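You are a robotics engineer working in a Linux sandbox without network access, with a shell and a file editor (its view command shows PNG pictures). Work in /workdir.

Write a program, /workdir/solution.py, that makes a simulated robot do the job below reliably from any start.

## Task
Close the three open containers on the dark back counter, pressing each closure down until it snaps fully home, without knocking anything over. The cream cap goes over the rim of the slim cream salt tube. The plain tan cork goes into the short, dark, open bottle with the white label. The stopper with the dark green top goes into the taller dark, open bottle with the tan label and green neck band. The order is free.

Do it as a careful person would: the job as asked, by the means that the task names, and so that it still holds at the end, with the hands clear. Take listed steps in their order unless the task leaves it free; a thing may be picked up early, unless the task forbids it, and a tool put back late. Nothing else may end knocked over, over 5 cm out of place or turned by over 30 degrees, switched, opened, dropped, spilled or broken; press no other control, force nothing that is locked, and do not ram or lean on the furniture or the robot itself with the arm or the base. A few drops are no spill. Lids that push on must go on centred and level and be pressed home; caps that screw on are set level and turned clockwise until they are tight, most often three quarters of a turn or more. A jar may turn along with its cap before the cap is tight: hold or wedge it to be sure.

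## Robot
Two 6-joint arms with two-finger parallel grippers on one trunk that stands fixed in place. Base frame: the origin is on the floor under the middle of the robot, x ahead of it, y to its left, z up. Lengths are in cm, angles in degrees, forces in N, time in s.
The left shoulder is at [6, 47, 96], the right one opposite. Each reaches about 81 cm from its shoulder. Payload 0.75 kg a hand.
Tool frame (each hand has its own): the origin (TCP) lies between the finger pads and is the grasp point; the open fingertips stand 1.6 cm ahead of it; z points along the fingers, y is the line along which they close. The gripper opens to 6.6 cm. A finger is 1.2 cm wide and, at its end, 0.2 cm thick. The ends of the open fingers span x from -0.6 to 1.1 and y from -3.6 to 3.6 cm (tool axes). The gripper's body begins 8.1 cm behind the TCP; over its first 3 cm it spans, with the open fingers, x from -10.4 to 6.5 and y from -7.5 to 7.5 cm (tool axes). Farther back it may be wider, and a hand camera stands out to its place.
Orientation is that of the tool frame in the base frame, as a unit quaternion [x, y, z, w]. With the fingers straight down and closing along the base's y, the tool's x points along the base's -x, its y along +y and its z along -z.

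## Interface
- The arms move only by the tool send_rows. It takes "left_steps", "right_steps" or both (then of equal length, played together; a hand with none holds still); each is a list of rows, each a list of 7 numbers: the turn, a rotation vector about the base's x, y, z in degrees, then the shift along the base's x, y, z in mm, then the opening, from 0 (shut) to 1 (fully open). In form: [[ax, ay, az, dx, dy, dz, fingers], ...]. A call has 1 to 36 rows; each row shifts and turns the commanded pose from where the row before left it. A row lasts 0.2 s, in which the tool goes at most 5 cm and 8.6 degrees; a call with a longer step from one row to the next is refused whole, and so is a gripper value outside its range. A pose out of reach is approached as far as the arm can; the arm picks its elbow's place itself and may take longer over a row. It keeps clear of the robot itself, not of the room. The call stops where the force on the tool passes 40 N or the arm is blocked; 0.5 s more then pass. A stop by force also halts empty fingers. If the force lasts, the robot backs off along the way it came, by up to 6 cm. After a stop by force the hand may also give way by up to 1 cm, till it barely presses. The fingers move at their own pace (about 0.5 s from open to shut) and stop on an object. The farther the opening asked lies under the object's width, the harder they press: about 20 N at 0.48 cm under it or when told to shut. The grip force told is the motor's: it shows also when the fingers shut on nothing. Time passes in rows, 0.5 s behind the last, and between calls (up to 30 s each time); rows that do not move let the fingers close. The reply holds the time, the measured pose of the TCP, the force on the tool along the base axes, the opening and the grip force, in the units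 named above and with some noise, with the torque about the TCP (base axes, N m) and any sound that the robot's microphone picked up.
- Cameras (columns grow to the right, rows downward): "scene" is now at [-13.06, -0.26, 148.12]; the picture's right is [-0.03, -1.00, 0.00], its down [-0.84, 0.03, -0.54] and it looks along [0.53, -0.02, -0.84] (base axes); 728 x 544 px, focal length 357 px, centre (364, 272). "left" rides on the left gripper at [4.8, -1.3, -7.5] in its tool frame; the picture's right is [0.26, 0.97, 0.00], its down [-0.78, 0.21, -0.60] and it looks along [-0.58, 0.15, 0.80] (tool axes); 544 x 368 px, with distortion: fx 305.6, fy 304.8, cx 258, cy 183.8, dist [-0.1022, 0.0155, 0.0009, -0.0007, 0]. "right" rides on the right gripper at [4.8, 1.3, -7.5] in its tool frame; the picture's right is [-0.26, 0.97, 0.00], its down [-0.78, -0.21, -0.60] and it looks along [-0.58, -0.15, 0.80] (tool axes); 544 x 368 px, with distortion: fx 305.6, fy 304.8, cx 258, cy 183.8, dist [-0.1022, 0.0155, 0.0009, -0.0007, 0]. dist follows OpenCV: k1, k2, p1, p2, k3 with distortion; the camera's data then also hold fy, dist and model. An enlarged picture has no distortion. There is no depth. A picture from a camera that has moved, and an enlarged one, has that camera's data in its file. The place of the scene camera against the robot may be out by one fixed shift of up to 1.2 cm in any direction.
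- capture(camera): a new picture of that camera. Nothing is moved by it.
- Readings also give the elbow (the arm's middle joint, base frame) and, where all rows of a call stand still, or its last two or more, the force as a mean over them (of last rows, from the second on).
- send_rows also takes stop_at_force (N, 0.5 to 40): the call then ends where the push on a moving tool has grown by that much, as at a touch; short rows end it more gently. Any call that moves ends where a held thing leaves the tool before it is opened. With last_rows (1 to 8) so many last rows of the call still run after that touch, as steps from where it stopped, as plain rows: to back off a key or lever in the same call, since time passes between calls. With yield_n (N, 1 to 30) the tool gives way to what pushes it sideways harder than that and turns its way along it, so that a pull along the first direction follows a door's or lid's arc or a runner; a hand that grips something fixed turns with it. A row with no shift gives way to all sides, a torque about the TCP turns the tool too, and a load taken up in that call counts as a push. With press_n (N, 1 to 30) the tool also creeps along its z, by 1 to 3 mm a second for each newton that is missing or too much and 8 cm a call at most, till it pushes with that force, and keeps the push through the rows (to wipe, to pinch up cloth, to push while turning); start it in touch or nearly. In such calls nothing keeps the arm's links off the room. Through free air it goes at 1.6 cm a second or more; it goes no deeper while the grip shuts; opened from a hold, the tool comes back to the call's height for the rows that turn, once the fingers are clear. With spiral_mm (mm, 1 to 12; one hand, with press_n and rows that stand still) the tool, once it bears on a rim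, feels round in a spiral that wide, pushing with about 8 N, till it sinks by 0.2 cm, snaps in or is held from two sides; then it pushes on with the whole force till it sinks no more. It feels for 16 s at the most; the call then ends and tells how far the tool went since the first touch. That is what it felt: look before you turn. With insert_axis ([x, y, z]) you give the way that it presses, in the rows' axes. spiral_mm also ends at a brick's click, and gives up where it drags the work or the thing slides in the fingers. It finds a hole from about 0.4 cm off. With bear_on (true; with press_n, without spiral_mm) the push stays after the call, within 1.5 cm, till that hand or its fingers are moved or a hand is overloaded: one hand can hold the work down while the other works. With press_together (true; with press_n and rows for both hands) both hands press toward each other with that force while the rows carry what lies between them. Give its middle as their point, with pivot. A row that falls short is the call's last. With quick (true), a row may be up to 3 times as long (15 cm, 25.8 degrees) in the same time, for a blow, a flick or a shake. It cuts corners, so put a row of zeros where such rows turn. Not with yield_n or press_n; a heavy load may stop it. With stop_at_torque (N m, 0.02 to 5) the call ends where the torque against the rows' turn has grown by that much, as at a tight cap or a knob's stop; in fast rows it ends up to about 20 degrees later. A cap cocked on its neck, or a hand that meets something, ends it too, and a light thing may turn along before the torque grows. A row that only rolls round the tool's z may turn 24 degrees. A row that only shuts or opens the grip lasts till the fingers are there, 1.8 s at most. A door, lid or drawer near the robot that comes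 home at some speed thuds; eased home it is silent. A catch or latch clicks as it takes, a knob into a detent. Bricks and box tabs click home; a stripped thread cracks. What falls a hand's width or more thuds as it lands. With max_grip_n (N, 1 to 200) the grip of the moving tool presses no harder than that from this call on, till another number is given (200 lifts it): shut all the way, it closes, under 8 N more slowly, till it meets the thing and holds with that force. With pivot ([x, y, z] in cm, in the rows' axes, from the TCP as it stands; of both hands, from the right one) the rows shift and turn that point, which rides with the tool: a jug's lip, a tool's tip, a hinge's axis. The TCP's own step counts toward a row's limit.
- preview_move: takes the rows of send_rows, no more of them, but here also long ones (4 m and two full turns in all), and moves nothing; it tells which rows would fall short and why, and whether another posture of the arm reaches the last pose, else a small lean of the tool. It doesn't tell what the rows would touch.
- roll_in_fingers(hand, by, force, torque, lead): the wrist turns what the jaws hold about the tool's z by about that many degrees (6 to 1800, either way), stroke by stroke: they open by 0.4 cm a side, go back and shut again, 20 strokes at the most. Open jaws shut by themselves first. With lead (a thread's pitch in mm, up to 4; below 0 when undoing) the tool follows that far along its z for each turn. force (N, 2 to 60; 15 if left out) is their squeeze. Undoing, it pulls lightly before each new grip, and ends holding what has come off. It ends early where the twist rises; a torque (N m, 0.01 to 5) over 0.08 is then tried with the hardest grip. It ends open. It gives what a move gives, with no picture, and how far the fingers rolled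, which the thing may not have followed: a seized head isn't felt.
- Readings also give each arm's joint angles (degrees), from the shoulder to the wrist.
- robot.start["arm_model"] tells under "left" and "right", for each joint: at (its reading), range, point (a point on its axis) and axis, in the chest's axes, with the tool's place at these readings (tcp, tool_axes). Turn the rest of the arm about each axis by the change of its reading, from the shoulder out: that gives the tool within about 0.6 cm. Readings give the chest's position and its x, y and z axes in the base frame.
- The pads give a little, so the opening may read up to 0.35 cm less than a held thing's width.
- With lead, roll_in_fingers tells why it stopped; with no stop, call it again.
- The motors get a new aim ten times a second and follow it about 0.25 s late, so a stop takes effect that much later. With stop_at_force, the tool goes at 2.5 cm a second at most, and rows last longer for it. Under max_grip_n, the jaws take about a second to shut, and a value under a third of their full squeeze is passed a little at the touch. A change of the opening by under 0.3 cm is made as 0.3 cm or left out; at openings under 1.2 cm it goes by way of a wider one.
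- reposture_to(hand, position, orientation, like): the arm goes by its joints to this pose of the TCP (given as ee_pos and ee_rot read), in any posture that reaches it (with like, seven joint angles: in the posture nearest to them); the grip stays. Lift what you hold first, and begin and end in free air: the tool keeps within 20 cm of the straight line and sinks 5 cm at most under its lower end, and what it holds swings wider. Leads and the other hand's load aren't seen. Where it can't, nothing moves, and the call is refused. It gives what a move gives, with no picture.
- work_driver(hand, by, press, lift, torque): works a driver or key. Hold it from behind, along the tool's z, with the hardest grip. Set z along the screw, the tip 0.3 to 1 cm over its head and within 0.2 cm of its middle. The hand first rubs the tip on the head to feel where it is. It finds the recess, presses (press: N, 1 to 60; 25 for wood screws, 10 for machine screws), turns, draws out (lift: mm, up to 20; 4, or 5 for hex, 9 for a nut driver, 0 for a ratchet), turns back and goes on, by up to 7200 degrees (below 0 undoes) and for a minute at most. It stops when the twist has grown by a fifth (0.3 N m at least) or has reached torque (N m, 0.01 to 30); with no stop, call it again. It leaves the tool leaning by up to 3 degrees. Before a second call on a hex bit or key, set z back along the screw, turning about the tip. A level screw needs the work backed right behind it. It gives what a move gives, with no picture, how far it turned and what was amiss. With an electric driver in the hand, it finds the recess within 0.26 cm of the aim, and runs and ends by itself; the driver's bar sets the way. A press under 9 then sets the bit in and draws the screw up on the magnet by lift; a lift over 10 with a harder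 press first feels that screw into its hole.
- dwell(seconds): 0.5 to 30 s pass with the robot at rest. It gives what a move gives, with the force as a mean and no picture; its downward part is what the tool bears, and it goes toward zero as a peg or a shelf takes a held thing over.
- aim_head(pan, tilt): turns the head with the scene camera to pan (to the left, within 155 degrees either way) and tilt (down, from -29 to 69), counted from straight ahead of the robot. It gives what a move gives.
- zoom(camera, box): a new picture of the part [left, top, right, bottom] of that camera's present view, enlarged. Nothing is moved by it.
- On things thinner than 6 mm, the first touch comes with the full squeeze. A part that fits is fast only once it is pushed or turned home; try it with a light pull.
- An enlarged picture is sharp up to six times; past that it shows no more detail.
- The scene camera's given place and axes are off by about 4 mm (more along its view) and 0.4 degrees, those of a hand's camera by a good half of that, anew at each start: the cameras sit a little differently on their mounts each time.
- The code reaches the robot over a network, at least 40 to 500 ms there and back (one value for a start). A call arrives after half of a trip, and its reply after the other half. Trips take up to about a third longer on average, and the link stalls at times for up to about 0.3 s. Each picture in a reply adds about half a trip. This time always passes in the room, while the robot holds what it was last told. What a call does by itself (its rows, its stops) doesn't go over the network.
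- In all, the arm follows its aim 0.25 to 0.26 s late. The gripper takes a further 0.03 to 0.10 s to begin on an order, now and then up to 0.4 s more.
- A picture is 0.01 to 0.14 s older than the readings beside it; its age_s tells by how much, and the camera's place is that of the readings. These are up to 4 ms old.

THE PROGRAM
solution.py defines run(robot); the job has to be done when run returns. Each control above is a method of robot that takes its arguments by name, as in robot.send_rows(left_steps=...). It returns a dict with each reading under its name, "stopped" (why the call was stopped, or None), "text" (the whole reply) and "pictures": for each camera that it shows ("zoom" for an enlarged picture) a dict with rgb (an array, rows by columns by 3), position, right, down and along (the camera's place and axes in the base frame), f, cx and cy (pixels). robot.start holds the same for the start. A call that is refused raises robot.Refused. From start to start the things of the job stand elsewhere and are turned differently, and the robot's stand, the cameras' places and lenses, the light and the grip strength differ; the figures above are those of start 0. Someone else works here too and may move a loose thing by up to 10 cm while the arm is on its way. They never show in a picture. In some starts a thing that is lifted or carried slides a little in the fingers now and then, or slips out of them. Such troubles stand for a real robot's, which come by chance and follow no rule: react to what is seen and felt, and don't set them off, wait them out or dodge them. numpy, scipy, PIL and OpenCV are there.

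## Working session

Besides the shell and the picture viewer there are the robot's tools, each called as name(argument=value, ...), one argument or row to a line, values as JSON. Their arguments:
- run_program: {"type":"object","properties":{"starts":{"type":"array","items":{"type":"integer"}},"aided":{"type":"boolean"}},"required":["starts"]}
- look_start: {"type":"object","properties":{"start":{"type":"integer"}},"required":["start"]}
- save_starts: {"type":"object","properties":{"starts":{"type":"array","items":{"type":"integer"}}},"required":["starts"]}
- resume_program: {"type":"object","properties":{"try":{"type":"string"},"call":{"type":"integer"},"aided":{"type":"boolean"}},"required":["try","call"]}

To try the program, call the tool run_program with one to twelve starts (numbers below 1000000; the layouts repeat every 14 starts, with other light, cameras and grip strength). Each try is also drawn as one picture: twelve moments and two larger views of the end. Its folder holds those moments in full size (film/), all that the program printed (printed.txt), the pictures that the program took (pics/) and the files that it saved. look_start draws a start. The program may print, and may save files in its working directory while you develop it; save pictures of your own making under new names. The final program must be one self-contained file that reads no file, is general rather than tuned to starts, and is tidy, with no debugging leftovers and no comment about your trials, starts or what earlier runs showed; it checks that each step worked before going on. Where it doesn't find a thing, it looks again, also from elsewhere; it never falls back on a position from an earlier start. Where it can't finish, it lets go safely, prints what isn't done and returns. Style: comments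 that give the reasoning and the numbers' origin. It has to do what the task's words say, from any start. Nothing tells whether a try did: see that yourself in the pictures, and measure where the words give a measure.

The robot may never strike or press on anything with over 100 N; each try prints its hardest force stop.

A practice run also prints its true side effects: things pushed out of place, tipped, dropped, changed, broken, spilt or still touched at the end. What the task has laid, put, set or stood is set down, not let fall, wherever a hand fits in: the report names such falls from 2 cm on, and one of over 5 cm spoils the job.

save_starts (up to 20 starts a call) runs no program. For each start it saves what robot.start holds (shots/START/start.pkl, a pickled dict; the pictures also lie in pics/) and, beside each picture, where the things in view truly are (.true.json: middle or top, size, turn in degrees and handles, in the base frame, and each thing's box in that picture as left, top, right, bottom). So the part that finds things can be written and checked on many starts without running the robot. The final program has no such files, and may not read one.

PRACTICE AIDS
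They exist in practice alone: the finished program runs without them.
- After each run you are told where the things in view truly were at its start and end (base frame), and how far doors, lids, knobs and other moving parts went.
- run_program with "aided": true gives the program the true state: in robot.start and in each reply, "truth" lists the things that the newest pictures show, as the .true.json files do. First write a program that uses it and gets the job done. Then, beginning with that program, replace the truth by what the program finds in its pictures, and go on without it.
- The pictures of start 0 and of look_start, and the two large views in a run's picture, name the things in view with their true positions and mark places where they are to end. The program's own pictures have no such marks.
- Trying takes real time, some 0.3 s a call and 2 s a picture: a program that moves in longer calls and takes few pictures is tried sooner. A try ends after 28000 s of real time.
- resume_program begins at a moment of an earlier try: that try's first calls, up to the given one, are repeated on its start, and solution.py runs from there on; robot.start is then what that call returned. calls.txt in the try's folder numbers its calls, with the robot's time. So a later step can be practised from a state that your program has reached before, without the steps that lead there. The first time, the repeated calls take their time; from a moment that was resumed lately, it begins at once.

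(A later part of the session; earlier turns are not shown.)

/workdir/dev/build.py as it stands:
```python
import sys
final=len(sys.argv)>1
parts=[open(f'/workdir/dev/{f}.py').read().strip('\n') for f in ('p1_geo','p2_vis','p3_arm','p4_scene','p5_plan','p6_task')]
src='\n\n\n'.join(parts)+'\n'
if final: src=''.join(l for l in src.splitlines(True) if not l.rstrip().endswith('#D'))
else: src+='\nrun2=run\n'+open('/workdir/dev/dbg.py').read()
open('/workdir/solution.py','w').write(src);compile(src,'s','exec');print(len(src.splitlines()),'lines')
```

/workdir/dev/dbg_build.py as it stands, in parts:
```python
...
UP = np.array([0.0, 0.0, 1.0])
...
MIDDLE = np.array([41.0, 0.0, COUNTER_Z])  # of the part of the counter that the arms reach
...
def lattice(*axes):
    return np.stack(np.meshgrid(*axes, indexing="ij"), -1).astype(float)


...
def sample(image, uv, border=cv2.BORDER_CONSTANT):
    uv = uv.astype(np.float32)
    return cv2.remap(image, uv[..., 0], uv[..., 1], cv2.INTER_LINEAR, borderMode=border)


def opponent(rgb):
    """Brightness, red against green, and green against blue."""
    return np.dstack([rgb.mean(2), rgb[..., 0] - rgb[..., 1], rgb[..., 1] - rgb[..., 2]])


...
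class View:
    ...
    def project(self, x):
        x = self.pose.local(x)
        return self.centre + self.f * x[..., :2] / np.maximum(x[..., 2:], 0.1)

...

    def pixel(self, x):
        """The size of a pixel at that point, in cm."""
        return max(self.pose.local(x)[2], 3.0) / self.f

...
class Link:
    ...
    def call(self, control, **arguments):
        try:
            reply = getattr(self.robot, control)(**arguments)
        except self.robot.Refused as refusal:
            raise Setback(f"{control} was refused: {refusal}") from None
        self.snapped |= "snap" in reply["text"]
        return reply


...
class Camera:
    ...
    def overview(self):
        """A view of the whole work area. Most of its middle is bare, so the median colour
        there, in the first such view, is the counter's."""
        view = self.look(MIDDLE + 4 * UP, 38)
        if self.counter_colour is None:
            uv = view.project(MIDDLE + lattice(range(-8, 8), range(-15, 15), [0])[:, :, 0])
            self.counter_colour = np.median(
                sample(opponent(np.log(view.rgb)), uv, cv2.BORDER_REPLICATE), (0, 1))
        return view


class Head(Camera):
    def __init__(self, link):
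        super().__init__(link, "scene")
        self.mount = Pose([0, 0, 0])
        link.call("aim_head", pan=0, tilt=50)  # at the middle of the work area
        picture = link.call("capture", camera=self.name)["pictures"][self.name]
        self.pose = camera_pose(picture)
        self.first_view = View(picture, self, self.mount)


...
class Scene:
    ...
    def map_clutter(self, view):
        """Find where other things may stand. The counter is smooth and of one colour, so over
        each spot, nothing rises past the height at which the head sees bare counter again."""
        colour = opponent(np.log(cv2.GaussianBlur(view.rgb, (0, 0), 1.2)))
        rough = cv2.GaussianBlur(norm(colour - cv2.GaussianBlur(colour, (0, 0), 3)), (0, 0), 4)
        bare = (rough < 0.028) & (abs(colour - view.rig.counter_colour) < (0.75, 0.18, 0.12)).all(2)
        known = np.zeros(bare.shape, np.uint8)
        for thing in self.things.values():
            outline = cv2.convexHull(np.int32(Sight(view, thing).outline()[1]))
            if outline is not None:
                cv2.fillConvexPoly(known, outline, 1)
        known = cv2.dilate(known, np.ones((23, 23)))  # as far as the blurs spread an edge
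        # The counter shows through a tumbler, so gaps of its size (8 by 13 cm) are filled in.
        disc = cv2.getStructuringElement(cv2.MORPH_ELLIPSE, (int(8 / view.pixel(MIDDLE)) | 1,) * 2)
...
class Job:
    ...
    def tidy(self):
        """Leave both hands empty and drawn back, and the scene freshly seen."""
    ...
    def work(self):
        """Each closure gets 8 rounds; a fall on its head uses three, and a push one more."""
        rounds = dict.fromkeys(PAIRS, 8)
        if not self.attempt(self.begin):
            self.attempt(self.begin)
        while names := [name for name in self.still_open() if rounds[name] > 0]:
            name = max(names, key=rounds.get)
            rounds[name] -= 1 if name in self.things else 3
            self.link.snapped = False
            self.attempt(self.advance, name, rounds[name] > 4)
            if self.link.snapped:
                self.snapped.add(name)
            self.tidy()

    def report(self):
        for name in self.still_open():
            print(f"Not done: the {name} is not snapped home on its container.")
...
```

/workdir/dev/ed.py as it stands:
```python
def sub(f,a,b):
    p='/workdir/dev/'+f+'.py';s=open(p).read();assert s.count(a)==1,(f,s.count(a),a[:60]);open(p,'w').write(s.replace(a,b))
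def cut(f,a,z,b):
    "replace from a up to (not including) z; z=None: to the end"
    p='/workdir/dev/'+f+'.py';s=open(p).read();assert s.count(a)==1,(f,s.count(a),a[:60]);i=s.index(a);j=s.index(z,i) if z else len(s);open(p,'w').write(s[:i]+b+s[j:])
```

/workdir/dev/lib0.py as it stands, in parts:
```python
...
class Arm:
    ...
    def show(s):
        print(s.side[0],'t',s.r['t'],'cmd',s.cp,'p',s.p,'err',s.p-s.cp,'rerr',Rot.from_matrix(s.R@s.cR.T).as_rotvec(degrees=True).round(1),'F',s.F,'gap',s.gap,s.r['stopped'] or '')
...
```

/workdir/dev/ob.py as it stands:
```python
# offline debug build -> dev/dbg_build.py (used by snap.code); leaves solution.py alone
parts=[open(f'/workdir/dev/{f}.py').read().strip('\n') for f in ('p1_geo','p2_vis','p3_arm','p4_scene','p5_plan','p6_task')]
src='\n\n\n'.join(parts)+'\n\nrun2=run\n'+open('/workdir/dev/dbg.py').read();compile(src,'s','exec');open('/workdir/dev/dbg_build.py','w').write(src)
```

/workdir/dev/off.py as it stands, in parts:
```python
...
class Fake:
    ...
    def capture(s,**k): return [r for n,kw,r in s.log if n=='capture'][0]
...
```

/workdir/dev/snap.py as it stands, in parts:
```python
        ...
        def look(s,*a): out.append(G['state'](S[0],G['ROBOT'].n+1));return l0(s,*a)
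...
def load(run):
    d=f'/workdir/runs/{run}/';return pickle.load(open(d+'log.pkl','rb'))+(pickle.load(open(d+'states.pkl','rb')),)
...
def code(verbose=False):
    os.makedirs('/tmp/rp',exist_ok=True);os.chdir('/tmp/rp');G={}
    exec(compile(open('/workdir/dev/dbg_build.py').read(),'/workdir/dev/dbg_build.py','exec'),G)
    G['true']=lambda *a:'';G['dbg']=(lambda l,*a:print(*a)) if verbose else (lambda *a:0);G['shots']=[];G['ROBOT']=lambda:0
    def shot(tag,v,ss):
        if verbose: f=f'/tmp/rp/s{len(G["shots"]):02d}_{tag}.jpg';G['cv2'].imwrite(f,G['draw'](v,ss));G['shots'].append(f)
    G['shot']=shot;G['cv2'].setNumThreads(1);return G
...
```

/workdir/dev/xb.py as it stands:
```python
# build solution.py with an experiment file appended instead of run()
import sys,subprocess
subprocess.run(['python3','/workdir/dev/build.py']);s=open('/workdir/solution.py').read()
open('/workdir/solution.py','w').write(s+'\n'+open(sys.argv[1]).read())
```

```bash
cd /workdir/dev && python3 - <<'E'
from ed import *
sub('p3_arm','''        self.snapped |= "snap" in reply["text"]
''','''        # A closure that is jogged after its snap may come loose again with a pop.
        snap, pop = (reply["text"].rfind(sound) for sound in ("snap", "pop"))
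        if snap != pop:
            self.snapped = snap > pop
''')
sub('p6_task','''            if self.link.snapped:
                self.snapped.add(name)
            self.tidy()
''','''            self.tidy()
            if self.link.snapped:
                self.snapped.add(name)
''')
cut('p3_arm','''        """A view of the whole work area. Most''','''class Head(''','''        """A view of the whole work area. The first one gives the counter's colour."""
        view = self.look(MIDDLE + 4 * UP, 38)
        if self.counter_colour is None:
            self.counter_colour = np.median(view.on_counter(opponent(np.log(view.rgb))), (0, 1))
        return view


''')
sub('p2_vis','''    def pixel(self, x):''','''    def on_counter(self, image):
        """Samples of an image of this view from the middle of the counter, which is mostly bare."""
        uv = self.project(MIDDLE + lattice(range(-8, 8), range(-15, 15), [0])[:, :, 0])
        return sample(image, uv, cv2.BORDER_REPLICATE)

    def pixel(self, x):''')
sub('p4_scene','''        bare = (rough < 0.028) & (abs''','''        # The mottle is up to 0.026 rough, and the camera's grain adds what the smoothest parts show.
        smooth = rough < np.hypot(0.026, np.percentile(view.on_counter(rough), 10))
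        bare = smooth & (abs''')
sub('p4_scene','''        # The mottle is up to 0.026 rough, and the camera's grain adds what the smoothest parts show.
''','''        # The mottle gives up to 0.026; the camera's grain adds what the smoothest parts show.
''')
E
python3 ob.py && python3 - <<'E'
from snap import *
G=code()
# the sound logic on the logged replies of the try with the pop
st,log,_=load('032_start66')
class R:
    start=st;Refused=ValueError
    def __getattr__(r,k): return lambda **kw:r.now
r=R();L=G['Link'](r)
for n in range(719,726): r.now=log[n-1][2];L.call('x');print(n,L.snapped,end='; ')
print({w for c in log for w in c[2]['text'].split() if 'pop' in w or 'snap' in w})
E
cat > x6.py <<'E'
# resumed with the cork popped: work on the cork alone
so=Job.still_open
Job.still_open=lambda s:[n for n in so(s) if n=='cork']
E
python3 xb.py x6.py; sed -n '733,739p' ../runs/032_start66/calls.txt
```

```text
719 False; 720 False; 721 True; 722 False; 723 False; 724 False; 725 False; {'snap', 'pop'}
1939 lines
733 903.9 s zoom
734 904.2 s zoom
735 904.6 s zoom
736 904.9 s zoom
737 905.2 s zoom
738 909.2 s send_rows
739 909.4 s zoom
```

resume_program(
  try="032_start66",
  call=736,
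  aided=true,
)

```text
start 66: the program crashed; ended at 905 s after 0 calls; force stops 0; side effects: none; picture: runs/033_start66/film.png
truly, at the start (base frame, cm): salt tube middle [41.3, -15.1, 78.4], turned 152.0 degrees; gin bottle middle [31.7, 16.3, 82.1], turned 58.0 degrees; gin bottle middle [26.8, -18.4, 84.5], turned -20.0 degrees; syrup bottle cap middle [46.0, -24.0, 94.6], turned -98.0 degrees; gin bottle stopper middle [31.0, 6.0, 75.5], turned -90.0 degrees; tall ribbed glass middle [47.0, 17.6, 80.2], turned -46.0 degrees; salt tube cap middle [33.0, -2.0, 75.0], turned -90.0 degrees; syrup bottle middle [46.0, -24.0, 84.6], turned -98.0 degrees; gin bottle stopper middle [32.0, -10.0, 75.5], turned -90.0 degrees; ribbed glass middle [47.0, 26.0, 78.4], turned -57.0 degrees; ribbed glass middle [55.5, 8.1, 78.4], turned 9.0 degrees; wine cooler door middle [45.8, -50.1, 97.5], turned to 0.0 degrees (shut 0.0, open 88.0); ribbed glass middle [55.5, 16.4, 78.4], turned -2.0 degrees; amaro bottle cap middle [70.0, -18.4, 102.9], turned -108.0 degrees; vermouth bottle middle [53.5, -40.6, 92.7], turned -97.0 degrees; tall ribbed glass middle [55.5, 24.8, 80.2], turned -13.0 degrees
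truly, at the end (base frame, cm): salt tube middle [41.3, -15.1, 78.4], turned 152.0 degrees; gin bottle middle [31.7, 16.3, 82.1], turned 58.0 degrees; gin bottle middle [26.8, -18.4, 84.5], turned -20.0 degrees; gin bottle stopper middle [26.8, -18.4, 95.0], turned 134.0 degrees; gin bottle stopper middle [31.7, 16.3, 90.3], turned -22.0 degrees; syrup bottle cap middle [46.0, -24.0, 94.6], turned -98.0 degrees; wine cooler door middle [45.8, -50.1, 97.5], turned to 0.0 degrees (shut 0.0, open 88.0); syrup bottle middle [46.0, -24.0, 84.6], turned -98.0 degrees; tall ribbed glass middle [47.0, 17.6, 80.2], turned -46.0 degrees; ribbed glass middle [47.0, 26.0, 78.4], turned -57.0 degrees; ribbed glass middle [47.0, 34.0, 78.4], turned -68.0 degrees; vermouth bottle middle [53.5, -40.6, 92.7], turned -97.0 degrees; tall ribbed glass middle [47.0, 42.5, 80.2], turned -79.0 degrees; tall ribbed glass middle [55.5, 24.8, 80.2], turned -13.0 degrees; salt tube cap middle [32.3, -2.2, 75.5], turned -126.0 degrees; ball scoop middle [58.4, -46.4, 122.3], turned -145.0 degrees
truly, parts that move: wine cooler door turns from 0 (shut) to 88 (open) degrees: 0 at the start, 0 to 0 on the way, 0 at the end
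Traceback (most recent call last):
  File "solution.py", line 1926, in run
    try: run2(robot)
         ~~~~^^^^^^^
  File "solution.py", line 1876, in run
    job = Job(robot)
  File "solution.py", line 1528, in __init__
    self.scene = Scene(self.link)
                 ~~~~~^^^^^^^^^^^
  File "solution.py", line 1013, in __init__
    self.head = Head(link)
                ~~~~^^^^^^
  File "solution.py", line 700, in __init__
    super().__init__(link, "scene")
    ~~~~~~~~~~~~~~~~^^^^^^^^^^^^^^^
  File "solution.py", line 671, in __init__
    self.lens = link.start["pictures"][name]
                ~~~~~~~~~~~~~~~~~~~~~~^^^^^^
KeyError: 'scene'
```

```bash
cd /workdir/dev && cp final_a.py ../solution.py; ls ../runs | tail -2; grep -E 'PUSH|PRESSED|heard|on cork|SETBACK|eased' ../runs/033*/dbg.txt | cut -c1-160
```

```text
032_start66
033_start66
```

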